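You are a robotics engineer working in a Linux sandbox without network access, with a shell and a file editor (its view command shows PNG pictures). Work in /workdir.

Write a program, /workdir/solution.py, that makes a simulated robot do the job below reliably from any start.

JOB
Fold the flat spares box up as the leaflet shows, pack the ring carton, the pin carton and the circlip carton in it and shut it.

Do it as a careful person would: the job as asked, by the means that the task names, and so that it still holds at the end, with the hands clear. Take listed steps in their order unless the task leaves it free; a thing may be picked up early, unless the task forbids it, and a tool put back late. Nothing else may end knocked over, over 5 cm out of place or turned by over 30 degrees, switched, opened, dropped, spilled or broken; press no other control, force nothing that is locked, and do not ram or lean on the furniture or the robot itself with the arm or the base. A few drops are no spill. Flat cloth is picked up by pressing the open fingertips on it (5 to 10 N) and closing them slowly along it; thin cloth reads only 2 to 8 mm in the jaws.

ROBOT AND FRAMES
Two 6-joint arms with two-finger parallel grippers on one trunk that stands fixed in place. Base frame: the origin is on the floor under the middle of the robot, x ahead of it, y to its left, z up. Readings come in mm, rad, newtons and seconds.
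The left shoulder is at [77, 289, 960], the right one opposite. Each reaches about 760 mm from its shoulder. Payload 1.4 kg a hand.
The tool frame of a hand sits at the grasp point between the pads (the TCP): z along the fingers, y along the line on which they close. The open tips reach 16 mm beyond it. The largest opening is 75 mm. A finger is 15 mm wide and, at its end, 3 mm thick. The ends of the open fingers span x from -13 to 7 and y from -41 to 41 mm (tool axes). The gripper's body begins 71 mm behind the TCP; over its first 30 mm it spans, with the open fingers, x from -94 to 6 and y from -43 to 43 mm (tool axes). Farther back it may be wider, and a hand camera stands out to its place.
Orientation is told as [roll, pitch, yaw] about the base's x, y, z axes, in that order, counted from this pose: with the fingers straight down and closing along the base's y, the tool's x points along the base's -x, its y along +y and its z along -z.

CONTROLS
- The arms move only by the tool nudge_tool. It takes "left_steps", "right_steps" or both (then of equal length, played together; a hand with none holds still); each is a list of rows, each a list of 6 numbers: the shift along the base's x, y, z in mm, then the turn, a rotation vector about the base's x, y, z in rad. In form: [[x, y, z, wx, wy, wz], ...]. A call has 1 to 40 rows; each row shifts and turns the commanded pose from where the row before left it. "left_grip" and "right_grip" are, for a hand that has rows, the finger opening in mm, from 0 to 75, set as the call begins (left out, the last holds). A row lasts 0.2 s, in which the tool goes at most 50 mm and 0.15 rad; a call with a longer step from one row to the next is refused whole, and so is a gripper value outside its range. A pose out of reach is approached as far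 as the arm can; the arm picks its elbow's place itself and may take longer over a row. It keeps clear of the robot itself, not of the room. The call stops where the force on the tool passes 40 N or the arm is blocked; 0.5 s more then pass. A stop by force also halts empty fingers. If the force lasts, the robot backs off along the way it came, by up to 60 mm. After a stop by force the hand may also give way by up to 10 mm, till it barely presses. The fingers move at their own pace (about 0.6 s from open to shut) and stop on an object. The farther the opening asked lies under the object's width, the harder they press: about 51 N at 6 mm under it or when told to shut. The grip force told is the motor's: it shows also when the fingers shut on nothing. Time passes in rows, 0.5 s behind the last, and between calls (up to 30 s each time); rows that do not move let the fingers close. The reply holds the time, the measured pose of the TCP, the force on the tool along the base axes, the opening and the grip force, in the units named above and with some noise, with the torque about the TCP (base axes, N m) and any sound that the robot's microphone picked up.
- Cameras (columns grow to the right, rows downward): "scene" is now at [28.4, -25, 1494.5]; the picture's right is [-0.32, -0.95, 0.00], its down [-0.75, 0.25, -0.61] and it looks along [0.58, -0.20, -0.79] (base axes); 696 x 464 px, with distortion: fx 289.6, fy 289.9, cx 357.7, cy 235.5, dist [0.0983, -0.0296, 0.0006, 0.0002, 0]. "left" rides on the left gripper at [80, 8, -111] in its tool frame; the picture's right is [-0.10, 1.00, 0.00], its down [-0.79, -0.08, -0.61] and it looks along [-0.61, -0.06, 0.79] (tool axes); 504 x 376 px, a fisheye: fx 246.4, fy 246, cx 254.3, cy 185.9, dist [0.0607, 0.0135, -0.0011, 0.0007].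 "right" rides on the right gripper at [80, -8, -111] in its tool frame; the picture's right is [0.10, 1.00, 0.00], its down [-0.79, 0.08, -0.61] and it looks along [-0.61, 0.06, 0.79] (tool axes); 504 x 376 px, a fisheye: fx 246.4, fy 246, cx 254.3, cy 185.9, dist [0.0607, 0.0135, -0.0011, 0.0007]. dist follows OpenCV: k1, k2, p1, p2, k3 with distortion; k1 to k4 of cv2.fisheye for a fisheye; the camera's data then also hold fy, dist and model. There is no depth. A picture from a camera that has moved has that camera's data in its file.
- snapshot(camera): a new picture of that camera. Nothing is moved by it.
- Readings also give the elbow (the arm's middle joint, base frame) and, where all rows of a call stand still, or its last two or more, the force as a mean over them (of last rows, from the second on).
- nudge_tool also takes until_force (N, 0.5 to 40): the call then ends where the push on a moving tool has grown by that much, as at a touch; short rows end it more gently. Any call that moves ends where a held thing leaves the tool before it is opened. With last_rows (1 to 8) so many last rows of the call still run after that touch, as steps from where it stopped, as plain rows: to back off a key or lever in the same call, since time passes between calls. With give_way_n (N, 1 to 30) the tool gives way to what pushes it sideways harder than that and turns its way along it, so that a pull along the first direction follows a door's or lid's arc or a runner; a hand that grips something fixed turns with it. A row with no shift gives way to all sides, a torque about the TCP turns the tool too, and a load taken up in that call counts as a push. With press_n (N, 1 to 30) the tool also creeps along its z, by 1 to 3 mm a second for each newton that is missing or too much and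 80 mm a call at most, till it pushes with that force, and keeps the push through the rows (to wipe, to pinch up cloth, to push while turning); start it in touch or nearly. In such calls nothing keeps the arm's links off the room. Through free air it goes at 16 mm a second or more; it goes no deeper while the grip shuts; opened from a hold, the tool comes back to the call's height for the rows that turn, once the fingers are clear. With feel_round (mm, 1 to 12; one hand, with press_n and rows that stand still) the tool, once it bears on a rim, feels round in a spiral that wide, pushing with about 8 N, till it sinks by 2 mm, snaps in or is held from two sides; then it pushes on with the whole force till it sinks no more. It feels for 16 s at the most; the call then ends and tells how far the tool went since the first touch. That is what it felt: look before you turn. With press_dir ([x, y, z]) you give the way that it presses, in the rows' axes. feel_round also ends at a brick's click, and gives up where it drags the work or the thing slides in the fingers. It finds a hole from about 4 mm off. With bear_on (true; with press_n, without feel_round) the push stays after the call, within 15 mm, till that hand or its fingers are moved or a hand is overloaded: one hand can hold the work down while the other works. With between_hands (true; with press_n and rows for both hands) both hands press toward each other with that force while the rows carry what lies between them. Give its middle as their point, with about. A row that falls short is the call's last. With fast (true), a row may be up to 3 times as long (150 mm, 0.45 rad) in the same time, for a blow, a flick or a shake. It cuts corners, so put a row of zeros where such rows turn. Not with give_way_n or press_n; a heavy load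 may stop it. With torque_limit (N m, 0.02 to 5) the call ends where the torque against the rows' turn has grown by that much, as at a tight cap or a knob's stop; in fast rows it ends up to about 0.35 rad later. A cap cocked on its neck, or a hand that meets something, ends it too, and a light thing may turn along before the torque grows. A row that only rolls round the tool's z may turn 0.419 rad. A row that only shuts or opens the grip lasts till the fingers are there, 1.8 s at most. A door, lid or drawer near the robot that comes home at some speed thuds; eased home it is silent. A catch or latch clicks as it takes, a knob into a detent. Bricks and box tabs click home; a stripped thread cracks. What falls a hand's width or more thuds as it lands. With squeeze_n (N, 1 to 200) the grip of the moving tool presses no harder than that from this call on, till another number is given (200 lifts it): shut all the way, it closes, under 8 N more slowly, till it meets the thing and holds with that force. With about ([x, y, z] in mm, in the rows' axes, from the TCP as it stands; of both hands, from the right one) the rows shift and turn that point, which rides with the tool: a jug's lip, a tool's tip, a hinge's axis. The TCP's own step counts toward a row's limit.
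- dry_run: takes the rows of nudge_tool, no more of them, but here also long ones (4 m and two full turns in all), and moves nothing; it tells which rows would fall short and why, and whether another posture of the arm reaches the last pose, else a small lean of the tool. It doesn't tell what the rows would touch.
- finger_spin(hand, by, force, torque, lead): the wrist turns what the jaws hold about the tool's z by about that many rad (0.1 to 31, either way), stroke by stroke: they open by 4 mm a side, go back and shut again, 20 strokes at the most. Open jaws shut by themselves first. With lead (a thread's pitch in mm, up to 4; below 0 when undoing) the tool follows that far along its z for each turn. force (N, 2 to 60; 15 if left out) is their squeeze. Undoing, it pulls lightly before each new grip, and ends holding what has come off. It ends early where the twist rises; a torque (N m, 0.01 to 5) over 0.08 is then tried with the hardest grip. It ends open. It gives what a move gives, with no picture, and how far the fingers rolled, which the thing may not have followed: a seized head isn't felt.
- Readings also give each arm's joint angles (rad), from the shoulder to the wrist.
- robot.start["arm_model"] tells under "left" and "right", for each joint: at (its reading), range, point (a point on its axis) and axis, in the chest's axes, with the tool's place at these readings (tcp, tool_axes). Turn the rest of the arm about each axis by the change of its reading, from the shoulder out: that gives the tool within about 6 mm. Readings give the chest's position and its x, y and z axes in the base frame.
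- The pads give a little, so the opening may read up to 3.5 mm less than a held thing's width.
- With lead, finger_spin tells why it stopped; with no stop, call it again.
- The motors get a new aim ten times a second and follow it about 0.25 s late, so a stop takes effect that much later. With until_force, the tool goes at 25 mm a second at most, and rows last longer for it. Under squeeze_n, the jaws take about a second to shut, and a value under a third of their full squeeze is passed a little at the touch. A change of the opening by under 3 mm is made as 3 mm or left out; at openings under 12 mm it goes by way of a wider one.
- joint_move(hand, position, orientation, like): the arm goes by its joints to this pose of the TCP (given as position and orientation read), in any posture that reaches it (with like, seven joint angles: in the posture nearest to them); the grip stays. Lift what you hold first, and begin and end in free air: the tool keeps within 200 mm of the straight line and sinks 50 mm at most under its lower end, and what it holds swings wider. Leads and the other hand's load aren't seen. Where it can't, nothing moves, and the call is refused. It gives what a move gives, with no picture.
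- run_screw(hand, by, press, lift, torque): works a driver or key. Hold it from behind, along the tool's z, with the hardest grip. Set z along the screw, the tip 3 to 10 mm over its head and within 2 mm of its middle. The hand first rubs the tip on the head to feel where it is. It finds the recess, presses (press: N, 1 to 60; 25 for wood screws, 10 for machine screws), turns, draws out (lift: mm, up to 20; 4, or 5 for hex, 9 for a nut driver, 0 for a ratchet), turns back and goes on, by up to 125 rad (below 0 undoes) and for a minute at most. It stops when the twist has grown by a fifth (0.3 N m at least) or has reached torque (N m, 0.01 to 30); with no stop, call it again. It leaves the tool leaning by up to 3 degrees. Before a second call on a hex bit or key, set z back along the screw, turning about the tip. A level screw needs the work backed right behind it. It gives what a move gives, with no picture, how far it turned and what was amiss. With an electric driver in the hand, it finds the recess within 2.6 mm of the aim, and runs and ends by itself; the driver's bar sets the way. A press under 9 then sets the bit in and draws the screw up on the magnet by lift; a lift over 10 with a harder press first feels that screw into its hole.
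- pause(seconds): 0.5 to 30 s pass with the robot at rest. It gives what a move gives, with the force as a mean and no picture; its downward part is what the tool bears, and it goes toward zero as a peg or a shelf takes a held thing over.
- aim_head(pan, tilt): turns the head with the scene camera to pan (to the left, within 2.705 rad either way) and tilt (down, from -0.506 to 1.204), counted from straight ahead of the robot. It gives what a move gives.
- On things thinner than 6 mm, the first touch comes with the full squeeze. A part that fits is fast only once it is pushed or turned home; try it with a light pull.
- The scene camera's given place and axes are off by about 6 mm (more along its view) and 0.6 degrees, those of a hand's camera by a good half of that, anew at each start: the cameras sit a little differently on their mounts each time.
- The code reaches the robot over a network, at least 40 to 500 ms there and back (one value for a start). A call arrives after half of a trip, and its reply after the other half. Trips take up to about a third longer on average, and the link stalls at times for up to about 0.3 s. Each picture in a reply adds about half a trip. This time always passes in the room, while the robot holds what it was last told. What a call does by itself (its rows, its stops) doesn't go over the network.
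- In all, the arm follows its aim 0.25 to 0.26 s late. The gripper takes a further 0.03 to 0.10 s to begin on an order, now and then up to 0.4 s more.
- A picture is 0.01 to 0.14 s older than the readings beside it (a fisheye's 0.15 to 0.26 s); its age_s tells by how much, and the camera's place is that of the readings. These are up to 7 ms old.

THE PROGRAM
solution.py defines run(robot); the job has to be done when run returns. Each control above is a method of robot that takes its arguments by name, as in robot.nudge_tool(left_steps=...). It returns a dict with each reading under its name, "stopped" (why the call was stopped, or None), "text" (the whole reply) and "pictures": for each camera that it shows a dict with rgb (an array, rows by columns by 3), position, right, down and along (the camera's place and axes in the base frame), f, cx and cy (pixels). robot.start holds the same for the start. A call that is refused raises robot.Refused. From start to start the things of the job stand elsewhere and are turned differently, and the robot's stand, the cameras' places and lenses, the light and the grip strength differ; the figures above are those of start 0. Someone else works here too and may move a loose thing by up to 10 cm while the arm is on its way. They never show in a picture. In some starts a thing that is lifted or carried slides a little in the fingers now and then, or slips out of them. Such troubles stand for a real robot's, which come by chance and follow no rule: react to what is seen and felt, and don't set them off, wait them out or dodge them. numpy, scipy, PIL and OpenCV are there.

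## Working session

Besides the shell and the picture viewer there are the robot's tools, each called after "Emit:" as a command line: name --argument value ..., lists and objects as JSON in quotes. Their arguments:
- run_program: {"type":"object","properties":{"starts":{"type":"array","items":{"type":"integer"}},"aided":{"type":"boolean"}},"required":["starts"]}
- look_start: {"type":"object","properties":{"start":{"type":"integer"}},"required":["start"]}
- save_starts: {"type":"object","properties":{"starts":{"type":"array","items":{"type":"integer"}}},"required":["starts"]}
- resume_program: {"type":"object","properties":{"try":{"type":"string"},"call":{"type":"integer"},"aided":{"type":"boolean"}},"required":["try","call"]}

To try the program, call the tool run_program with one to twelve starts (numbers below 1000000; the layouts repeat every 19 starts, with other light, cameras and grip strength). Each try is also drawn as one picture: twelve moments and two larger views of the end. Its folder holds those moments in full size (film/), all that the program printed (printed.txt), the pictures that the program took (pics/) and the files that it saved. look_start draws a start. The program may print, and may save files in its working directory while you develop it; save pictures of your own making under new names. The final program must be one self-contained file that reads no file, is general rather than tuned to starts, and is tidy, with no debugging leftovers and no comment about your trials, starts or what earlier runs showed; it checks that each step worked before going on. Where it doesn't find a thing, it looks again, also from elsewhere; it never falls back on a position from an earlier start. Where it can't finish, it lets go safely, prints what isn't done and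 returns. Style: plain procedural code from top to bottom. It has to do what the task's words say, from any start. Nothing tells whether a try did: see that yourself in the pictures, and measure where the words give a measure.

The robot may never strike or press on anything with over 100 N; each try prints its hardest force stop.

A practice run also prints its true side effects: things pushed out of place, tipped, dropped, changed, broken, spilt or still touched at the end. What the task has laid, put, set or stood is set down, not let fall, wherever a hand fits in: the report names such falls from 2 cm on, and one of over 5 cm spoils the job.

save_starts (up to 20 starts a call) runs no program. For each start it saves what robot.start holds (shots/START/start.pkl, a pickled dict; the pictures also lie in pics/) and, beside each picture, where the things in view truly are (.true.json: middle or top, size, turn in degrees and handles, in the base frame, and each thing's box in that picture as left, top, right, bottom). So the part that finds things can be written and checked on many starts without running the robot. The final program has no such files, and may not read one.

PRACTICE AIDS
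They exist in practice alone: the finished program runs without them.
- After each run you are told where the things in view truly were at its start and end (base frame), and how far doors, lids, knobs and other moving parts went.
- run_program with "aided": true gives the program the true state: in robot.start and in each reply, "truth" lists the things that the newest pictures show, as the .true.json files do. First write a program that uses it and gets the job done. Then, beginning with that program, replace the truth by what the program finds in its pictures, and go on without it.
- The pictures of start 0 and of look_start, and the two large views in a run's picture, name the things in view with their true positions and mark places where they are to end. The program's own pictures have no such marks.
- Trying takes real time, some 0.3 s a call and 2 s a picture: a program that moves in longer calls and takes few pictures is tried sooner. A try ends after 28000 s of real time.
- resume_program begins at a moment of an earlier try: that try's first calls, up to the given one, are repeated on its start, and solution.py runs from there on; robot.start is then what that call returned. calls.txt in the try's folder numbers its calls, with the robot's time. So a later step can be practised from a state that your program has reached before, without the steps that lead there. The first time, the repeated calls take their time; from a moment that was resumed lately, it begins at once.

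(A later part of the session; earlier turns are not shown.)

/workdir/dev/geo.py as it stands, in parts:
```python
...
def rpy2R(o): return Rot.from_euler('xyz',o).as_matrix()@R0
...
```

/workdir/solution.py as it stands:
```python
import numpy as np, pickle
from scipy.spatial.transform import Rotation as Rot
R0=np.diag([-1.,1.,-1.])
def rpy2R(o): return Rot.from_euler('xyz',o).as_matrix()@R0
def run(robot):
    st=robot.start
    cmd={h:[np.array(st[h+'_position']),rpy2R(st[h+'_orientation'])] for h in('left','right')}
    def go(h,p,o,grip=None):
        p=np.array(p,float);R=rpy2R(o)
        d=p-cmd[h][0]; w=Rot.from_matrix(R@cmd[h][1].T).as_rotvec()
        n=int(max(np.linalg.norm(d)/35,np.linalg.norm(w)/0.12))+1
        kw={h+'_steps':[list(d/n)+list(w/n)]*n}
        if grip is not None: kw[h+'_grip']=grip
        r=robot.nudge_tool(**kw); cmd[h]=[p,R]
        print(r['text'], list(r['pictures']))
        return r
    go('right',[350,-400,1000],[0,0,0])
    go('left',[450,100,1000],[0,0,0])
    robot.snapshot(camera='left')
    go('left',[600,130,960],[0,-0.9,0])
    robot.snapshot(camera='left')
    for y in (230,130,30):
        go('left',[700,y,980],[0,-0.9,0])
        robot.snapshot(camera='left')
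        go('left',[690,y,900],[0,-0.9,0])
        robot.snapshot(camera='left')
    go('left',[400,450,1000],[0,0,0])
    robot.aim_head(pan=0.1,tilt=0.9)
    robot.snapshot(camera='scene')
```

Emit:
run_program --starts '[0]' --aided true

```text
start 0: the program ran to its end; ended at 28 s after 20 calls; force stops 0; side effects: none; picture: runs/002_start0/film.png
truly, at the start (base frame, mm): flat spares box middle [484.0, 100.0, 741.0], turned -9.0 degrees; ring carton middle [482.0, -226.0, 749.0], turned -63.0 degrees; flat spares box inside top [484.0, 102.0, 743.0], turned -9.0 degrees; pin carton middle [589.0, -179.0, 750.0], turned -159.0 degrees; circlip carton middle [415.0, -128.0, 749.0], turned 177.0 degrees; flat spares box left side middle [365.0, 118.0, 741.0], turned to 0.0 degrees (shut 90.0, open 0.0); flat spares box left front ear middle [350.0, 22.0, 741.0], turned to -0.0 degrees (shut 90.0, open 0.0); flat spares box left back ear middle [379.0, 212.0, 741.0], turned to 0.0 degrees (shut 90.0, open 0.0); flat spares box inner wall middle [462.0, -48.0, 741.0], turned to -0.0 degrees (shut 90.0, open 0.0); flat spares box wall top middle [466.0, -21.0, 741.0], turned to -0.0 degrees (shut 90.0, open 0.0); flat spares box front wall middle [470.0, 6.0, 741.0], turned to -0.0 degrees (shut 90.0, open 0.0); flat spares box back wall middle [498.0, 195.0, 741.0], turned to -0.0 degrees (shut 90.0, open 0.0); flat spares box left lid wing middle [403.0, 304.0, 741.0], turned to 0.0 degrees (shut 90.0, open 0.0); flat spares box lid middle [511.0, 285.0, 741.0], turned to -0.0 degrees (shut 90.0, open 0.0); flat spares box right front ear middle [589.0, -14.0, 741.0], turned to -0.0 degrees (shut 90.0, open 0.0); flat spares box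 right side middle [603.0, 82.0, 741.0], turned to 0.0 degrees (shut 90.0, open 0.0)
truly, at the end (base frame, mm): flat spares box middle [484.0, 100.0, 741.0], turned -9.0 degrees; ring carton middle [482.0, -226.0, 749.0], turned -63.0 degrees; flat spares box inside top [484.0, 102.0, 743.0], turned -9.0 degrees; pin carton middle [589.0, -179.0, 750.0], turned -159.0 degrees; circlip carton middle [415.0, -128.0, 749.0], turned 177.0 degrees; flat spares box left lid wing middle [403.0, 304.0, 741.0], turned to 0.0 degrees (shut 90.0, open 0.0); flat spares box lid flap middle [524.0, 370.0, 741.0], turned to 0.0 degrees (shut 90.0, open 0.0); flat spares box lid middle [511.0, 285.0, 741.0], turned to -0.0 degrees (shut 90.0, open 0.0); flat spares box left back ear middle [379.0, 212.0, 741.0], turned to 0.0 degrees (shut 90.0, open 0.0); flat spares box back wall middle [498.0, 195.0, 741.0], turned to -0.0 degrees (shut 90.0, open 0.0); flat spares box right lid wing middle [621.0, 271.0, 741.0], turned to 0.0 degrees (shut 90.0, open 0.0); flat spares box left side middle [365.0, 118.0, 741.0], turned to 0.0 degrees (shut 90.0, open 0.0)
truly, parts that move: flat spares box left side turns from 90 (shut) to 0 (open) degrees: 0 at the start, 0 to 0 on the way, 0 at the end; flat spares box left front ear turns from 90 (shut) to 0 (open) degrees: -0 at the start, -0 to -0 on the way, -0 at the end; flat spares box left back ear turns from 90 (shut) to 0 (open) degrees: 0 at the start, 0 to 0 on the way, 0 at the end; flat spares box inner wall turns from 90 (shut) to 0 (open) degrees: -0 at the start, -0 to -0 on the way, -0 at the end; flat spares box wall top turns from 90 (shut) to 0 (open) degrees: -0 at the start, -0 to -0 on the way, -0 at the end;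 flat spares box front wall turns from 90 (shut) to 0 (open) degrees: -0 at the start, -0 to -0 on the way, -0 at the end; flat spares box back wall turns from 90 (shut) to 0 (open) degrees: -0 at the start, -0 to -0 on the way, -0 at the end; flat spares box left lid wing turns from 90 (shut) to 0 (open) degrees: 0 at the start, 0 to 0 on the way, 0 at the end
tilt: [-0.325, 0.911] []
clock: 18.7
left_position: [658.6, 28.4, 987.9]
left_orientation: [-0.091, -0.989, 0.04]
left_wrist_force: [-8.8, 4.9, -1.1]
left_wrist_torque: [0.01, 0.0, -0.09]
left_grip_width: 74.9
left_grip_force: 0.1
left_joint angles: [0.496, 1.019, 0.0, 0.548, 0.625, 1.925, 0.304]
left_elbow: [275.0, 184.0, 1098.0]
right_position: [349.6, -399.6, 1002.0]
right_orientation: [-0.002, -0.014, -0.007]
right_wrist_force: [-5.9, 1.2, -3.1]
right_wrist_torque: [-0.05, -0.03, -0.07]
right_grip_width: 74.9
right_grip_force: 0.0
right_joint angles: [-0.291, 0.286, 0.0, 1.408, 1.435, 1.569, -0.284]
right_elbow: [150.1, -327.1, 1213.1]
left joints allow a turn about the tool's z of: [0.349, -1.745]
chest position: [0.1, -0.0, 960.0]
chest axes: [[1.0, 0.0, 0.0], [0.0, 1.0, 0.0], [0.0, 0.0, 1.0]]
head pan, tilt: [-0.325, 0.911] []
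clock: 20.9
left_position: [632.7, 41.2, 862.2]
left_orientation: [0.04, -0.844, -0.047]
left_wrist_force: [11.1, -5.8, -1.6]
left_wrist_torque: [0.09, 0.12, -0.1]
left_grip_width: 74.9
left_grip_force: 0.1
left_joint angles: [0.499, 1.011, 0.0, 0.969, 0.386, 1.941, 0.318]
left_elbow: [273.9, 183.1, 1100.0]
right_position: [349.6, -399.6, 1002.1]
right_orientation: [-0.002, -0.014, -0.007]
right_wrist_force: [-4.9, 1.5, -2.9]
right_wrist_torque: [-0.02, -0.04, -0.08]
right_grip_width: 74.9
right_grip_force: 0.0
right_joint angles: [-0.291, 0.286, 0.0, 1.408, 1.435, 1.569, -0.284]
right_elbow: [150.1, -327.1, 1213.1]
left joints allow a turn about the tool's z of: [2.443, -1.745]
chest position: [0.1, -0.0, 960.0]
chest axes: [[1.0, 0.0, 0.0], [0.0, 1.0, 0.0], [0.0, 0.0, 1.0]]
head pan, tilt: [-0.325, 0.911] []
clock: 25.6
left_position: [348.5, 452.4, 981.9]
left_orientation: [-0.005, -0.024, 0.017]
left_wrist_force: [-7.6, -4.5, -3.2]
left_wrist_torque: [-0.04, -0.1, 0.06]
left_grip_width: 74.9
left_grip_force: 0.1
left_joint angles: [-0.438, 0.346, 0.0, 1.407, 1.37, 1.555, -0.421]
left_elbow: [158.9, 346.1, 1207.9]
right_position: [350.0, -399.7, 1002.2]
right_orientation: [-0.002, -0.014, -0.007]
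right_wrist_force: [-4.8, 2.1, -2.3]
right_wrist_torque: [0.01, -0.06, -0.07]
right_grip_width: 74.9
right_grip_force: 0.0
right_joint angles: [-0.291, 0.286, 0.0, 1.407, 1.435, 1.569, -0.284]
right_elbow: [151.1, -327.0, 1212.9]
left joints allow a turn about the tool's z of: [1.571, -2.618]
chest position: [0.1, -0.0, 960.0]
chest axes: [[1.0, 0.0001, 0.0], [-0.0001, 1.0, 0.0], [0.0, 0.0, 1.0]]
head pan, tilt: [-0.325, 0.911] []
```

```bash
cd /workdir; ls runs/002_start0 runs/002_start0/pics; cat runs/002_start0/calls.txt | cut -c1-200; grep -v -E "^(right|chest|head|left_grip|left_wrist|left_elbow)" runs/002_start0/printed.txt | head -60; python3 -c "
import cv2,glob,numpy as np
fs=sorted(glob.glob('runs/002_start0/pics/*left.png'))[1:]
ims=[cv2.imread(f)[::-1,::-1] for f in fs]
while len(ims)<9: ims.append(np.zeros_like(ims[0]))
cv2.imwrite('/tmp/m.png',np.vstack([np.hstack(ims[j:j+3]) for j in range(0,9,3)]))
"
```

```text
runs/002_start0:
calls.txt
film
film.png
pics
printed.txt
solution.py

runs/002_start0/pics:
000_left.json
000_left.png
000_right.json
000_right.png
000_scene.json
000_scene.png
003_left.json
003_left.png
006_left.json
006_left.png
008_left.json
008_left.png
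010_left.json
010_left.png
013_left.json
013_left.png
015_left.json
015_left.png
018_left.json
018_left.png
020_left.json
020_left.png
024_scene.json
024_scene.png
1 2.2 s nudge_tool
2 3.9 s nudge_tool
3 4.3 s snapshot
4 7.1 s nudge_tool
5 7.5 s snapshot
6 9.6 s nudge_tool
7 10.1 s snapshot
8 11.8 s nudge_tool
9 12.2 s snapshot
10 14.2 s nudge_tool
11 14.6 s snapshot
12 16.4 s nudge_tool
13 16.8 s snapshot
14 18.7 s nudge_tool
15 19.2 s snapshot
16 20.9 s nudge_tool
17 21.3 s snapshot
18 25.6 s nudge_tool
19 27.3 s aim_head
20 27.7 s snapshot
clock: 2.2
left_position: [312.3, 111.6, 951.1]
left_orientation: [-0.012, 0.002, -0.014]
left_joint angles: [0.562, 0.304, 0.0, 1.59, 1.244, 1.559, 0.548]
clock: 3.9
left_position: [398.6, 99.2, 983.1]
left_orientation: [-0.026, -0.028, 0.004]
left_joint angles: [0.48, 0.635, 0.0, 0.969, 1.501, 1.56, 0.483]
left hand out of reach, approached as far as the arm can: row 4 (row 4: joint 4 at its end (1 is at the shoulder); short by 27.0 mm and 0.0 rad)
left joints allow a turn about the tool's z of: [0.175, -1.571]
clock: 7.1
left_position: [536.3, 132.0, 926.5]
left_orientation: [0.0, -0.82, -0.014]
left_joint angles: [0.41, 0.417, 0.0, 1.703, 0.241, 1.857, 0.278]
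left joints allow a turn about the tool's z of: [2.269, -1.745]
clock: 9.6
left_position: [647.3, 235.4, 969.8]
left_orientation: [-0.017, -0.937, 0.037]
left_joint angles: [0.136, 0.62, 0.0, 1.299, 0.29, 1.691, 0.101]
left joints allow a turn about the tool's z of: [2.094, -1.92]
clock: 11.8
left_position: [633.4, 236.2, 886.4]
left_orientation: [-0.003, -0.881, 0.007]
left_joint angles: [0.134, 0.679, 0.0, 1.506, 0.082, 1.677, 0.091]
left joints allow a turn about the tool's z of: [2.094, -1.92]
clock: 14.2
left_position: [653.2, 133.3, 977.1]
left_orientation: [-0.035, -0.957, -0.007]
left_joint angles: [0.321, 0.731, 0.0, 1.094, 0.375, 1.792, 0.183]
left joints allow a turn about the tool's z of: [2.269, -1.745]
clock: 16.4
left_position: [635.7, 138.8, 890.5]
left_orientation: [0.005, -0.886, -0.023]
left_joint angles: [0.325, 0.764, 0.0, 1.339, 0.175, 1.81, 0.195]
left joints allow a turn about the tool's z of: [2.269, -1.745]
clock: 18.7
left_position: [658.6, 28.4, 987.9]
left_orientation: [-0.091, -0.989, 0.04]
left_joint angles: [0.496, 1.019, 0.0, 0.548, 0.625, 1.925, 0.304]
left joints allow a turn about the tool's z of: [0.349, -1.745]
clock: 20.9
left_position: [632.7, 41.2, 862.2]
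left_orientation: [0.04, -0.844, -0.047]
left_joint angles: [0.499, 1.011, 0.0, 0.969, 0.386, 1.941, 0.318]
left joints allow a turn about the tool's z of: [2.443, -1.745]
clock: 25.6
left_position: [348.5, 452.4, 981.9]
left_orientation: [-0.005, -0.024, 0.017]
left_joint angles: [-0.438, 0.346, 0.0, 1.407, 1.37, 1.555, -0.421]
left joints allow a turn about the tool's z of: [1.571, -2.618]
```

View /tmp/m.png

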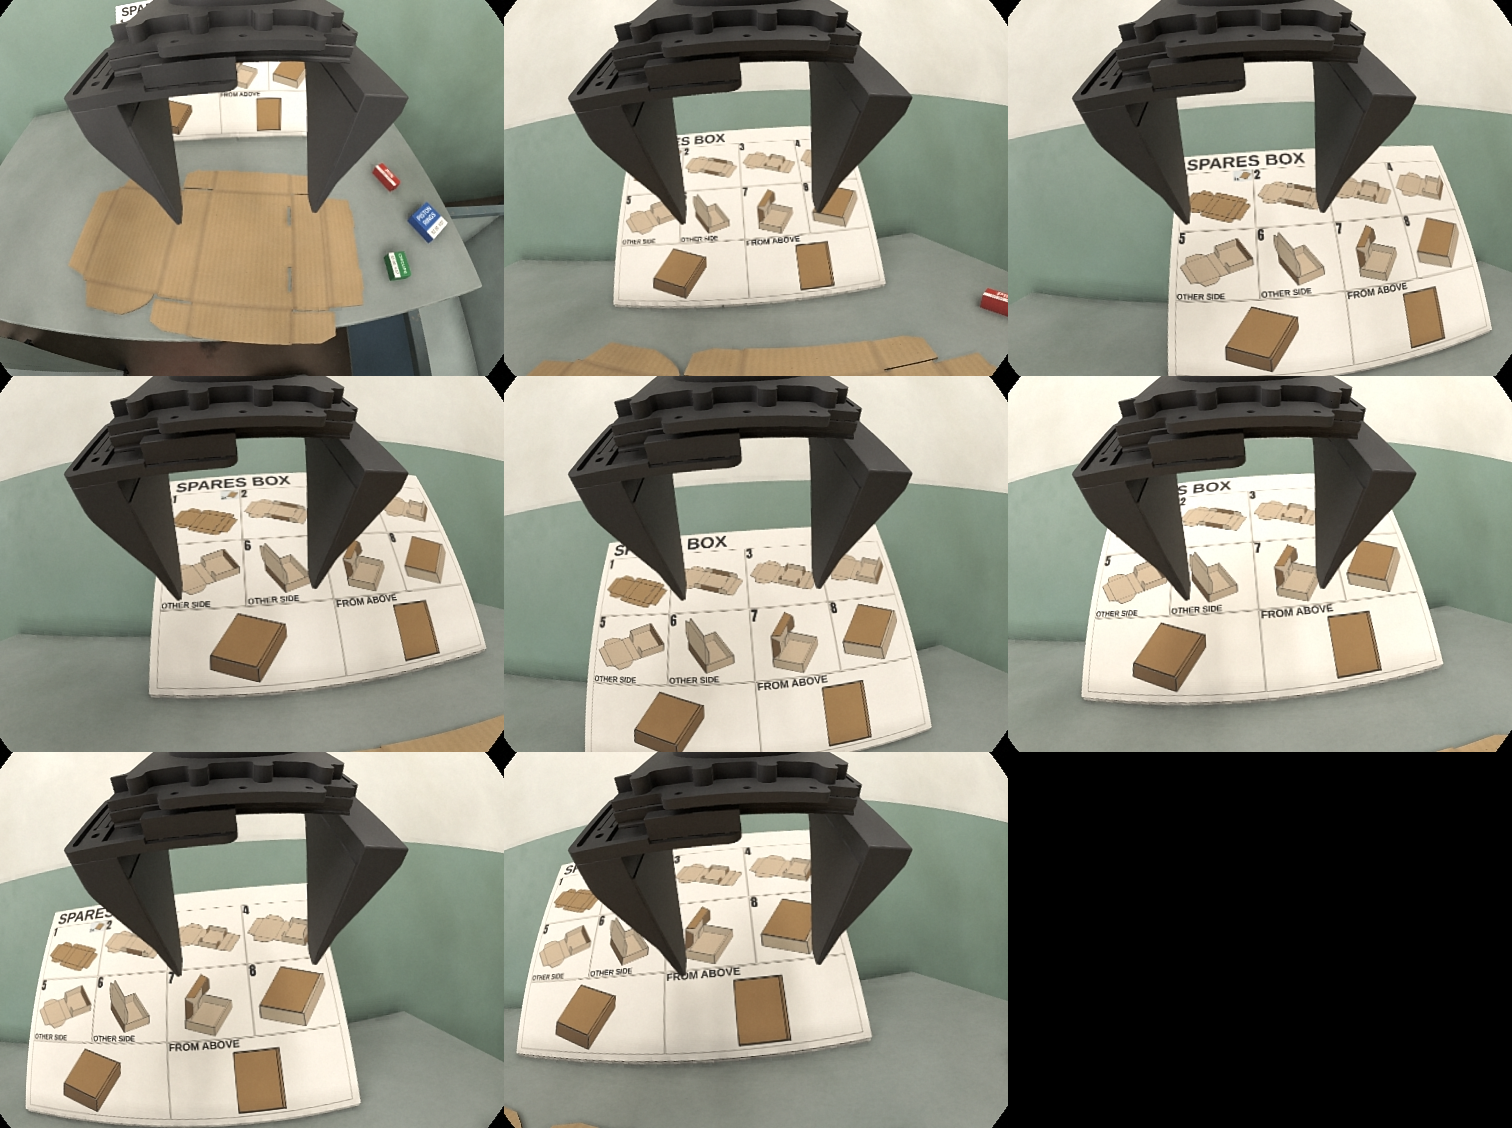

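```bash
cd /workdir; python3 -c "
import cv2,glob,numpy as np
a=cv2.imread('runs/002_start0/pics/013_left.png')[::-1,::-1][170:320,80:400]
b=cv2.imread('runs/002_start0/pics/008_left.png')[::-1,::-1][150:310,160:480]
cv2.imwrite('/tmp/m.png',cv2.resize(np.vstack([a,b]),None,fx=4.2,fy=4.2,interpolation=cv2.INTER_LANCZOS4))
"
```

```text
(no output)
```

View /tmp/m.png

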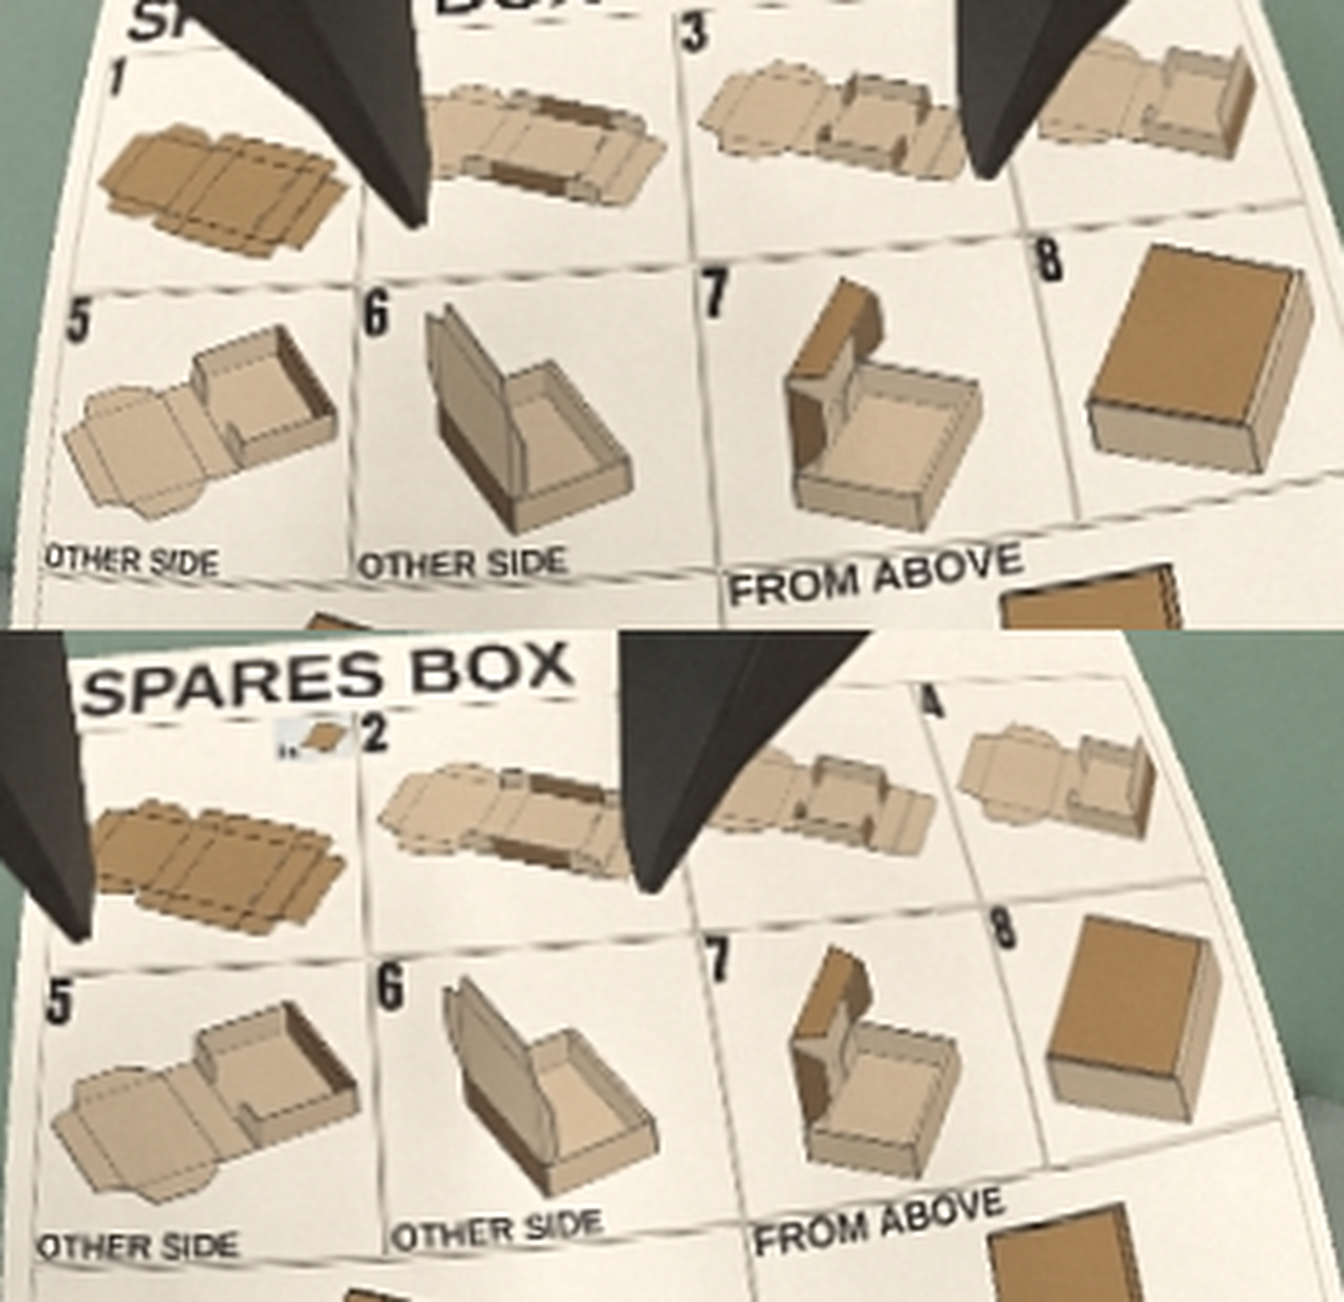

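```bash
cd /workdir; pip list 2>/dev/null | head -40; which gcc g++ cc; cat > dev/kin.py <<'EOF'
import numpy as np
from scipy.spatial.transform import Rotation as Rot
IDX=[0,1,3,4,5,6]
def rotm(a,t):
    K=np.array([[0,-a[2],a[1]],[a[2],0,-a[0]],[-a[1],a[0],0]])
    return np.eye(3)+np.sin(t)*K+(1-np.cos(t))*K@K
def mkarm(st,h):
    m=st['arm_model'][h]; c=np.array([0,0,960.])
    ax=np.array(m['axis'])[IDX]; ax/=np.linalg.norm(ax,axis=1)[:,None]
    U,_,V=np.linalg.svd(np.array(m['tool_axes']).T)
    return dict(at=np.array(m['at'])[IDX],lim=np.array(m['range'])[IDX],pt=np.array(m['point'])[IDX]+c,ax=ax,tcp=np.array(m['tcp'])+c,R=U@V)
def fk(a,q,full=False):
    R=np.eye(3);t=np.zeros(3);P=[];A=[]
    for j in range(6):
        P.append(R@a['pt'][j]+t);A.append(R@a['ax'][j])
        Rj=rotm(a['ax'][j],q[j]-a['at'][j])
        t=t+R@(a['pt'][j]-Rj@a['pt'][j]);R=R@Rj
    p=R@a['tcp']+t
    if not full: return p,R@a['R']
    P=np.array(P);A=np.array(A)
    return p,R@a['R'],np.vstack([np.cross(A,p-P).T,A.T]),P,A
def ik(a,p,R,q,n=40):
    q=np.array(q,float)
    for _ in range(n):
        p0,R0,J,_,_=fk(a,q,True)
        e=np.r_[p-p0,200*Rot.from_matrix(R@R0.T).as_rotvec()]
        if np.linalg.norm(e)<0.02: break
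        J=J*np.array([1,1,1,200,200,200])[:,None]
        dq=np.linalg.solve(J.T@J+25*np.eye(6),J.T@e)
        dq*=min(1,0.4/np.abs(dq).max())
        q=np.clip(q+dq,a['lim'][:,0],a['lim'][:,1])
    return q,np.linalg.norm(e)
EOF
python3 -c "
import sys; sys.path.insert(0,'dev')
from geo import *; from kin import *
np.set_printoptions(precision=2,suppress=True,linewidth=150)
for s in (0,3):
  st=pickle.load(open(f'shots/{s}/start.pkl','rb'))
  for h in ('left','right'):
    a=mkarm(st,h)
    p,R,J,P,A=fk(a,[0,0,np.pi/2,np.pi/2,np.pi/2,0],True)
    print(h,p,R.T.ravel(),P.ravel(),A.ravel(),sep='\n')
a=mkarm(st,'left')
for z in (756,800,850,900,950):
  out=[]
  for tilt in (-40,-30,-20,-10,0,15,30,45,60):
    q=a['at']; ok=[]
    for x in range(150,860,10):
        q,e=ik(a,np.array([x,300,z]),rpy2R([0,-np.radians(tilt),0]),[0,.6,1.3,1.,1.57,0])
        if e<.5: ok.append(x-60)
    out.append((tilt,min(ok),max(ok)) if ok else None)
  print(z,out)
"
```

```text
left
[ 281.04  300.04 1043.7 ]
[-1.  0. -0.  0.  1.  0.  0.  0. -1.]
[  60.    300.    919.1    80.    299.94  960.     79.95  299.98 1224.02  324.98  299.94 1284.01  364.54  299.99 1210.03  325.05  300.   1174.7 ]
[ 0.  0. -1. -0.  1.  0. -0.  1. -0. -0.  1.  0.  1.  0.  0. -0. -0.  1.]
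right
[ 280.99 -300.02 1043.7 ]
[-1.  0.  0.  0.  1. -0. -0. -0. -1.]
[  60.   -300.    919.1    79.97 -299.94  960.     79.99 -299.98 1224.04  324.98 -299.98 1284.01  364.51 -299.99 1210.06  324.97 -299.97 1174.71]
[ 0.  0.  1.  0.  1.  0.  0.  1. -0.  0.  1. -0. -1.  0. -0. -0. -0. -1.]
left
[ 281.02  299.97 1043.76]
[-1. -0. -0. -0.  1.  0.  0.  0. -1.]
[  60.    300.    919.1    79.99  300.02  960.     80.01  299.95 1223.97  324.97  300.01 1283.98  364.43  300.05 1210.02  324.96  300.04 1174.68]
[ 0.  0. -1. -0.  1.  0. -0.  1.  0. -0.  1.  0.  1.  0.  0. -0. -0.  1.]
right
[ 281.   -299.97 1043.67]
[-1.  0.  0.  0.  1. -0. -0. -0. -1.]
[  60.   -300.    919.1    80.   -300.    960.     79.96 -299.95 1224.02  325.03 -299.96 1283.98  364.55 -300.01 1209.93  325.   -299.97 1174.67]
[ 0.  0.  1.  0.  1.  0.  0.  1. -0.  0.  1. -0. -1.  0.  0. -0. -0. -1.]
756 [(-40, 90, 300), (-30, 90, 350), (-20, 90, 400), (-10, 90, 450), (0, 90, 490), (15, 120, 550), (30, 190, 610), (45, 250, 670), (60, 320, 720)]
800 [(-40, 90, 290), (-30, 90, 340), (-20, 90, 390), (-10, 90, 440), (0, 90, 480), (15, 90, 540), (30, 150, 610), (45, 240, 670), (60, 300, 720)]
850 [(-40, 90, 260), (-30, 90, 310), (-20, 90, 370), (-10, 90, 420), (0, 90, 470), (15, 90, 530), (30, 90, 600), (45, 140, 660), (60, 280, 720)]
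900 [(-40, 90, 200), (-30, 90, 260), (-20, 90, 330), (-10, 90, 390), (0, 90, 450), (15, 90, 520), (30, 90, 590), (45, 110, 650), (60, 180, 710)]
950 [None, (-30, 90, 170), (-20, 90, 260), (-10, 90, 340), (0, 90, 410), (15, 90, 500), (30, 90, 560), (45, 90, 630), (60, 160, 700)]which: no gcc in (/usr/local/sbin:/usr/local/bin:/usr/sbin:/usr/bin:/sbin:/bin)
which: no g++ in (/usr/local/sbin:/usr/local/bin:/usr/sbin:/usr/bin:/sbin:/bin)
which: no cc in (/usr/local/sbin:/usr/local/bin:/usr/sbin:/usr/bin:/sbin:/bin)
```

```bash
cd /workdir; cat > dev/exp1.py <<'EOF'
def run(robot):
    import pickle
    st=robot.start; log=[]
    arm={h:mkarm(st,h) for h in('left','right')}
    cmd={h:[np.array(st[h+'_position']),rpy2R(st[h+'_orientation'])] for h in('left','right')}
    def rec(r,tag): log.append(dict(tag=tag,cmd={h:(cmd[h][0].copy(),cmd[h][1].copy()) for h in cmd},r={k:v for k,v in r.items() if k!='pictures'},pics={c:dict(p) for c,p in r['pictures'].items()}))
    rec(st,'start')
    def go(h,p,R,grip=None,sp=35,still=0,tag='go'):
        p=np.array(p,float)
        d=p-cmd[h][0]; w=Rot.from_matrix(R@cmd[h][1].T).as_rotvec()
        n=int(max(np.linalg.norm(d)/sp,np.linalg.norm(w)/(sp*.0035)))+1
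        kw={h+'_steps':[list(d/n)+list(w/n)]*n+[[0]*6]*still}
        if grip is not None: kw[h+'_grip']=grip
        r=robot.nudge_tool(**kw); cmd[h]=[p,R]; rec(r,tag+h)
        if 'out of reach' in r['text'] or r['stopped']: print(r['text'][:300])
        return r
    rng=np.random.default_rng(1)
    B=np.array([t for t in st['truth'] if t['name']=='flat spares box'][0]['centre'])
    go('right',[300,-400,950],R0)
    for h in ('left','right'):
        if h=='right': go('left',[300,420,950],R0)
        n=0
        while n<22:
            base=np.array([60,300 if h=='left' else -300])
            p=B+[rng.uniform(-100,100),rng.uniform(-100,160 if h=='left' else 50),rng.uniform(70,190)]
            az=np.arctan2(*(p[:2]-base)[::-1])
            R=Rot.from_euler('z',az).as_matrix()@rpy2R([rng.uniform(-.4,.4),rng.uniform(-.7,.1),0])@Rot.from_euler('z',rng.uniform(-1.2,1.2)).as_matrix()
            ok=True;q=np.array(log[-1]['r'][h+'_joint angles'])[IDX]
            w=Rot.from_matrix(R@cmd[h][1].T).as_rotvec()
            for s in np.linspace(.1,1,10):
                q,e=ik(arm[h],cmd[h][0]+s*(p-cmd[h][0]),Rot.from_rotvec(w*s).as_matrix()@cmd[h][1],q)
                ok&=e<.3 and (q-arm[h]['lim'][:,0]).min()>.05 and (arm[h]['lim'][:,1]-q).min()>.05 and q[2]>.4
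            if not ok: continue
            n+=1
            go(h,p,R,still=2)
            rec(robot.snapshot(camera=h),'snap'+h)
            if n%4==0:
                for k in range(4): go(h,cmd[h][0]+[0,0,4],R,still=2,tag='small')
                for k in range(4): go(h,cmd[h][0]-[0,0,4],R,still=2,tag='small')
    pickle.dump(log,open('log.pkl','wb'))
EOF
cat dev/geo.py dev/kin.py dev/exp1.py > solution.py
```

```text
(no output)
```

Emit:
run_program --starts '[4]' --aided true

```text
start 4: the program crashed; ended at 4 s after 3 calls; force stops 0; side effects: none; picture: runs/003_start4/film.png
truly, at the start (base frame, mm): flat spares box middle [372.0, 136.0, 741.0], turned 2.0 degrees; ring carton middle [448.0, -132.0, 749.0], turned 167.0 degrees; flat spares box inside top [372.0, 137.0, 743.0], turned 2.0 degrees; pin carton middle [535.0, -189.0, 750.0], turned -83.0 degrees; circlip carton middle [525.0, -75.0, 749.0], turned -74.0 degrees; flat spares box left side middle [251.0, 132.0, 741.0], turned to 0.0 degrees (shut 90.0, open 0.0); flat spares box left front ear middle [255.0, 34.0, 741.0], turned to -0.0 degrees (shut 90.0, open 0.0); flat spares box front wall middle [375.0, 40.0, 741.0], turned to -0.0 degrees (shut 90.0, open 0.0); flat spares box wall top middle [376.0, 13.0, 741.0], turned to -0.0 degrees (shut 90.0, open 0.0); flat spares box inner wall middle [377.0, -14.0, 741.0], turned to -0.0 degrees (shut 90.0, open 0.0); flat spares box left back ear middle [248.0, 227.0, 741.0], turned to 0.0 degrees (shut 90.0, open 0.0); flat spares box back wall middle [369.0, 231.0, 741.0], turned to -0.0 degrees (shut 90.0, open 0.0); flat spares box right side middle [492.0, 140.0, 741.0], turned to 0.0 degrees (shut 90.0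, open 0.0); flat spares box right front ear middle [496.0, 42.0, 741.0], turned to -0.0 degrees (shut 90.0, open 0.0); flat spares box right back ear middle [489.0, 235.0, 741.0], turned to 0.0 degrees (shut 90.0, open 0.0); flat spares box left lid wing middle [255.0, 321.0, 741.0], turned to 0.0 degrees (shut 90.0, open 0.0)
truly, at the end (base frame, mm): flat spares box middle [372.0, 136.0, 741.0], turned 2.0 degrees; ring carton middle [448.0, -132.0, 749.0], turned 167.0 degrees; flat spares box inside top [372.0, 137.0, 743.0], turned 2.0 degrees; pin carton middle [535.0, -189.0, 750.0], turned -83.0 degrees; circlip carton middle [525.0, -75.0, 749.0], turned -74.0 degrees; flat spares box back wall middle [369.0, 231.0, 741.0], turned to -0.0 degrees (shut 90.0, open 0.0); flat spares box lid middle [365.0, 322.0, 741.0], turned to -0.0 degrees (shut 90.0, open 0.0); flat spares box right lid wing middle [475.0, 328.0, 741.0], turned to 0.0 degrees (shut 90.0, open 0.0); flat spares box right back ear middle [489.0, 235.0, 741.0], turned to 0.0 degrees (shut 90.0, open 0.0); flat spares box left lid wing middle [255.0, 321.0, 741.0], turned to 0.0 degrees (shut 90.0, open 0.0); flat spares box lid flap middle [363.0, 408.0, 741.0], turned to 0.0 degrees (shut 90.0, open 0.0); flat spares box left back ear middle [248.0, 227.0, 741.0], turned to 0.0 degrees (shut 90.0, open 0.0); flat spares box right side middle [492.0, 140.0, 741.0], turned to 0.0 degrees (shut 90.0, open 0.0); flat spares box left side middle [251.0, 132.0, 741.0], turned to 0.0 degrees (shut 90.0, open 0.0); flat spares box front wall middle [375.0, 40.0, 741.0], turned to -0.0 degrees (shut 90.0, open 0.0); flat spares box wall top middle [376.0, 13.0, 741.0], turned to -0.0 degrees (shut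 90.0, open 0.0)
truly, parts that move: flat spares box left side turns from 90 (shut) to 0 (open) degrees: 0 at the start, 0 to 0 on the way, 0 at the end; flat spares box left front ear turns from 90 (shut) to 0 (open) degrees: -0 at the start, -0 to -0 on the way, -0 at the end; flat spares box front wall turns from 90 (shut) to 0 (open) degrees: -0 at the start, -0 to -0 on the way, -0 at the end; flat spares box wall top turns from 90 (shut) to 0 (open) degrees: -0 at the start, -0 to -0 on the way, -0 at the end; flat spares box inner wall turns from 90 (shut) to 0 (open) degrees: -0 at the start, -0 to -0 on the way, -0 at the end; flat spares box left back ear turns from 90 (shut) to 0 (open) degrees: 0 at the start, 0 to 0 on the way, 0 at the end; flat spares box back wall turns from 90 (shut) to 0 (open) degrees: -0 at the start, -0 to -0 on the way, -0 at the end; flat spares box right side turns from 90 (shut) to 0 (open) degrees: 0 at the start, 0 to 0 on the way, 0 at the end
Traceback (most recent call last):
  File "solution.py", line 97, in run
    ok=True;q=np.array(log[-1]['r'][h+'_joint angles'])[IDX]
                       ~~~~~~~~~~~~^^^^^^^^^^^^^^^^^^^
KeyError: 'left_joint angles'
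```

```bash
cd /workdir; sed -i "s/np.array(log\[-1\]\['r'\]\[h+'_joint angles'\])/np.array([l for l in log if 'left_position' in l['r']][-1]['r'][h+'_joint angles'])/" dev/exp1.py; cat dev/geo.py dev/kin.py dev/exp1.py > solution.py
```

```text
(no output)
```

Emit:
run_program --starts '[4]' --aided true

```text
start 4: the program ran to its end; ended at 224 s after 170 calls; force stops 0; side effects: none; picture: runs/004_start4/film.png
truly, at the start (base frame, mm): flat spares box middle [372.0, 136.0, 741.0], turned 2.0 degrees; ring carton middle [448.0, -132.0, 749.0], turned 167.0 degrees; flat spares box inside top [372.0, 137.0, 743.0], turned 2.0 degrees; pin carton middle [535.0, -189.0, 750.0], turned -83.0 degrees; circlip carton middle [525.0, -75.0, 749.0], turned -74.0 degrees; flat spares box left side middle [251.0, 132.0, 741.0], turned to 0.0 degrees (shut 90.0, open 0.0); flat spares box left front ear middle [255.0, 34.0, 741.0], turned to -0.0 degrees (shut 90.0, open 0.0); flat spares box front wall middle [375.0, 40.0, 741.0], turned to -0.0 degrees (shut 90.0, open 0.0); flat spares box wall top middle [376.0, 13.0, 741.0], turned to -0.0 degrees (shut 90.0, open 0.0); flat spares box inner wall middle [377.0, -14.0, 741.0], turned to -0.0 degrees (shut 90.0, open 0.0); flat spares box left back ear middle [248.0, 227.0, 741.0], turned to 0.0 degrees (shut 90.0, open 0.0); flat spares box back wall middle [369.0, 231.0, 741.0], turned to -0.0 degrees (shut 90.0, open 0.0); flat spares box right side middle [492.0, 140.0, 741.0], turned to 0.0 degrees (shut 90.0, open 0.0); flat spares box right front ear middle [496.0, 42.0, 741.0], turned to -0.0 degrees (shut 90.0, open 0.0); flat spares box right back ear middle [489.0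, 235.0, 741.0], turned to 0.0 degrees (shut 90.0, open 0.0); flat spares box left lid wing middle [255.0, 321.0, 741.0], turned to 0.0 degrees (shut 90.0, open 0.0)
truly, at the end (base frame, mm): flat spares box middle [372.0, 136.0, 741.0], turned 2.0 degrees; ring carton middle [448.0, -132.0, 749.0], turned 167.0 degrees; flat spares box inside top [372.0, 137.0, 743.0], turned 2.0 degrees; pin carton middle [535.0, -189.0, 750.0], turned -83.0 degrees; circlip carton middle [525.0, -75.0, 749.0], turned -74.0 degrees; flat spares box front wall middle [375.0, 40.0, 741.0], turned to -0.0 degrees (shut 90.0, open 0.0); flat spares box wall top middle [376.0, 13.0, 741.0], turned to -0.0 degrees (shut 90.0, open 0.0); flat spares box inner wall middle [377.0, -14.0, 741.0], turned to -0.0 degrees (shut 90.0, open 0.0); flat spares box left front ear middle [255.0, 34.0, 741.0], turned to -0.0 degrees (shut 90.0, open 0.0); flat spares box left side middle [251.0, 132.0, 741.0], turned to 0.0 degrees (shut 90.0, open 0.0); flat spares box right front ear middle [496.0, 42.0, 741.0], turned to -0.0 degrees (shut 90.0, open 0.0); flat spares box lid flap middle [363.0, 408.0, 741.0], turned to 0.0 degrees (shut 90.0, open 0.0); flat spares box right side middle [492.0, 140.0, 741.0], turned to 0.0 degrees (shut 90.0, open 0.0); flat spares box back wall middle [369.0, 231.0, 741.0], turned to -0.0 degrees (shut 90.0, open 0.0); flat spares box left lid wing middle [255.0, 321.0, 741.0], turned to 0.0 degrees (shut 90.0, open 0.0); flat spares box lid middle [365.0, 322.0, 741.0], turned to -0.0 degrees (shut 90.0, open 0.0)
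truly, parts that move: flat spares box left side turns from 90 (shut) to 0 (open) degrees: 0 at the start, 0 to 0 on the way, 0 at the end; flat spares box left front ear turns from 90 (shut) to 0 (open) degrees: -0 at the start, -0 to -0 on the way, -0 at the end; flat spares box front wall turns from 90 (shut) to 0 (open) degrees: -0 at the start, -0 to -0 on the way, -0 at the end; flat spares box wall top turns from 90 (shut) to 0 (open) degrees: -0 at the start, -0 to -0 on the way, -0 at the end; flat spares box inner wall turns from 90 (shut) to 0 (open) degrees: -0 at the start, -0 to -0 on the way, -0 at the end; flat spares box left back ear turns from 90 (shut) to 0 (open) degrees: 0 at the start, 0 to 0 on the way, 0 at the end; flat spares box back wall turns from 90 (shut) to 0 (open) degrees: -0 at the start, -0 to -0 on the way, -0 at the end; flat spares box right side turns from 90 (shut) to 0 (open) degrees: 0 at the start, 0 to 0 on the way, 0 at the end
```

```bash
cd /workdir; ls runs/004*/; python3 -c "
import sys; sys.path.insert(0,'dev')
from geo import *; from kin import *
np.set_printoptions(precision=3,suppress=True,linewidth=170)
L=pickle.load(open('runs/004_start4/log.pkl','rb'))
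print(L[3]['r'].keys(), L[2]['r'].keys())
st=L[0]['r']
for h in ('left',):
  a=mkarm(st,h); qp=a['at']
  for l in L[:50]:
    if l['tag'] in('go'+h,'small'+h):
        r=l['r']; q=np.array(r[h+'_joint angles'])[IDX]
        qc,e=ik(a,*l['cmd'][h],q)
        J=fk(a,q,True)[2]; J[:3]/=1000
        tau=J.T@np.r_[r[h+'_wrist_force'],r[h+'_wrist_torque']]
        print(l['tag'][:2],((qc-qp)*1000).astype(int),((qc-q)*1000).round().astype(int),tau.round(2)); qp=qc
"
```

```text
calls.txt
film
film.png
log.pkl
pics
printed.txt
solution.py
dict_keys(['stopped', 'text', 'taken', 'truth']) dict_keys(['stopped', 'text', 'clock', 'left_position', 'left_orientation', 'left_wrist_force', 'left_mean force', 'left_wrist_torque', 'left_grip_width', 'left_grip_force', 'left_joint angles', 'left_elbow', 'right_position', 'right_orientation', 'right_wrist_force', 'right_mean force', 'right_wrist_torque', 'right_grip_width', 'right_grip_force', 'right_joint angles', 'right_elbow', "left joints allow a turn about the tool's z of", 'chest position', 'chest axes', 'head pan, tilt', 'truth'])
go [-338 -131  749 -991  440 -196] [ -5   5  10 -19  18 -15] [ 0.59 -0.87 -1.43 -0.62 -0.33  0.13]
go [   33   523 -1013   829  -817  -591] [  6  27 -28  23 -15 -18] [0.23 0.99 2.85 2.16 0.2  0.07]
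go [-127 -838 1279 -985  309  405] [ -4 -16  15 -21  10  11] [-0.03 -0.47 -1.89 -1.09  0.   -0.02]
go [  558   148  -449   572   -87 -1291] [  5  19 -20  15  -1 -11] [ 0.14  0.7   2.15  1.3  -0.09  0.25]
sm [  0  -5 -11  16   0   0] [  5  14 -18  13  -1 -11] [-0.2   0.7   1.95  1.14  0.04  0.25]
sm [  0  -4 -11  16   0   0] [  5   9 -19  11  -1 -10] [-0.26  0.96  2.02  1.06  0.05  0.24]
sm [  0  -4 -11  16   0   0] [  5   4 -20  14  -1 -10] [ 0.    0.89  1.78  0.9  -0.04  0.2 ]
sm [  0  -4 -12  16   0   0] [  5   0 -22  14  -1 -10] [-0.    1.05  1.95  0.9  -0.04  0.25]
sm [  0   4  12 -16   0   0] [  3   4  -8  -2  -1 -10] [-0.26  0.28  0.73  0.48  0.1   0.15]
sm [  0   4  11 -16   0   0] [  3   9   4 -17  -1 -10] [-0.13 -0.33 -0.26  0.08  0.11  0.03]
sm [  0   4  11 -16   0   0] [  3  14  13 -15  -1 -10] [ 0.03 -0.91 -1.02 -0.17  0.05 -0.01]
sm [  0   5  11 -16   0   0] [  3  16  15 -18  -1 -10] [-0.18 -0.79 -0.82 -0.12  0.12  0.04]
go [-482  200  -19 -439    1   14] [  0  18 -18 -21  -7  15] [-0.19  0.53  2.28  1.53  0.18  0.22]
go [ 612  254 -451  607  419  291] [ -2  26 -27  19  10  12] [-0.71  1.03  2.53  1.58  0.01  0.15]
go [-407 -480  625 -128 -623 -143] [ -3 -13   9  -4 -13 -12] [-0.23 -0.52 -1.83 -1.16  0.13 -0.11]
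go [ 188  341 -583  100  395  416] [  5  21 -26  23  18  12] [-0.5   0.79  2.6   1.81  0.12  0.07]
sm [  0  -3 -11  15   0   0] [  7  18 -25  20  16  12] [-0.37  1.03  2.75  1.81  0.06  0.09]
sm [  0  -3 -11  15   0   0] [  5  15 -25  21  16  12] [-0.3   0.95  2.33  1.46  0.03  0.02]
sm [  0  -2 -12  15   0   0] [  7  12 -28  20  16  12] [-0.18  1.4   2.62  1.45 -0.03  0.03]
sm [  0  -2 -12  15   0   0] [  5   9 -25  19  16  12] [-0.24  1.29  2.1   1.05 -0.04  0.03]
sm [  0   2  12 -15   0   0] [  5  12 -13   4  16  10] [ 0.08  0.42  1.11  0.77 -0.14  0.05]
sm [  0   2  12 -15   0   0] [  5  15  -1 -11  16  10] [ 0.04 -0.44  0.02  0.36 -0.03 -0.01]
sm [  0   3  11 -15   0   0] [  5  18   8 -12  16  10] [ 0.07 -1.17 -1.31 -0.42  0.02 -0.13]
sm [  0   3  11 -15   0   0] [  5  19  11 -14  16  10] [-0.44 -0.9  -0.75 -0.07  0.24 -0.16]
go [ -70 -627  818 -354  360  116] [ -7 -14  13 -17  11  12] [ 0.85 -0.63 -2.03 -1.1  -0.35 -0.14]
go [  346   808 -1060   740  -101   608] [  2  24 -23  14 -15   7] [-0.67  0.76  2.41  1.76  0.2  -0.18]
go [ -88   40    5 -108 -110  356] [ -4  23  -1 -15 -11  13] [ 0.18 -0.19  0.72  0.91  0.   -0.14]
go [-174 -770  921 -598  323 -256] [ -9  -6   9 -20  15 -19] [ 0.83 -0.43 -1.72 -1.06 -0.46  0.2 ]
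sm [  0  -6 -12  18   0   0] [ -9 -10  -3   0  12 -15] [ 0.74  0.   -0.71 -0.66 -0.51  0.2 ]
sm [  0  -5 -12  18   0   0] [ -9 -10 -15  15  12 -15] [ 0.47  0.18 -0.22 -0.43 -0.45  0.2 ]
sm [  0  -5 -12  18   0   0] [ -9 -12 -21  15  12 -15] [ 0.29  0.8   0.97  0.06 -0.52  0.24]
sm [  0  -5 -12  17   0   0] [ -7  -8 -22  12  12 -15] [ 0.09  0.86  1.09  0.11 -0.38  0.19]
sm [  0   5  12 -17   0   0] [ -7  -5  -9  -6  12 -15] [ 0.43  0.23  0.02 -0.2  -0.43  0.16]
sm [  0   5  12 -18   0   0] [ -7   0   4 -19  12 -15] [ 0.41 -0.36 -0.97 -0.47 -0.23  0.09]
sm [  0   5  12 -18   0   0] [ -7   6  13 -19  12 -15] [ 0.48 -0.67 -1.34 -0.54 -0.18  0.07]
sm [  0   6  12 -18   0   0] [ -7  11  11 -16  12 -13] [ 0.51 -0.81 -1.11 -0.25 -0.16  0.04]
```

```bash
cd /workdir; python3 -c "
import sys; sys.path.insert(0,'dev')
from geo import *; from kin import *
import glob
fs=sorted(glob.glob('runs/004_start4/pics/*left.png'))[1:]+sorted(glob.glob('runs/004_start4/pics/*right.png'))[1:]
print(len(fs))
ims=[cv2.putText(cv2.resize(cv2.imread(f),None,fx=.6,fy=.6,interpolation=cv2.INTER_AREA),f.split('/')[-1][:5],(5,20),0,.6,(0,255,255),2) for f in fs[::2]]
while len(ims)<25: ims.append(np.zeros_like(ims[0]))
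cv2.imwrite('/tmp/m.png',np.vstack([np.hstack(ims[j:j+5]) for j in range(0,25,5)]))
"
```

```text
44
```

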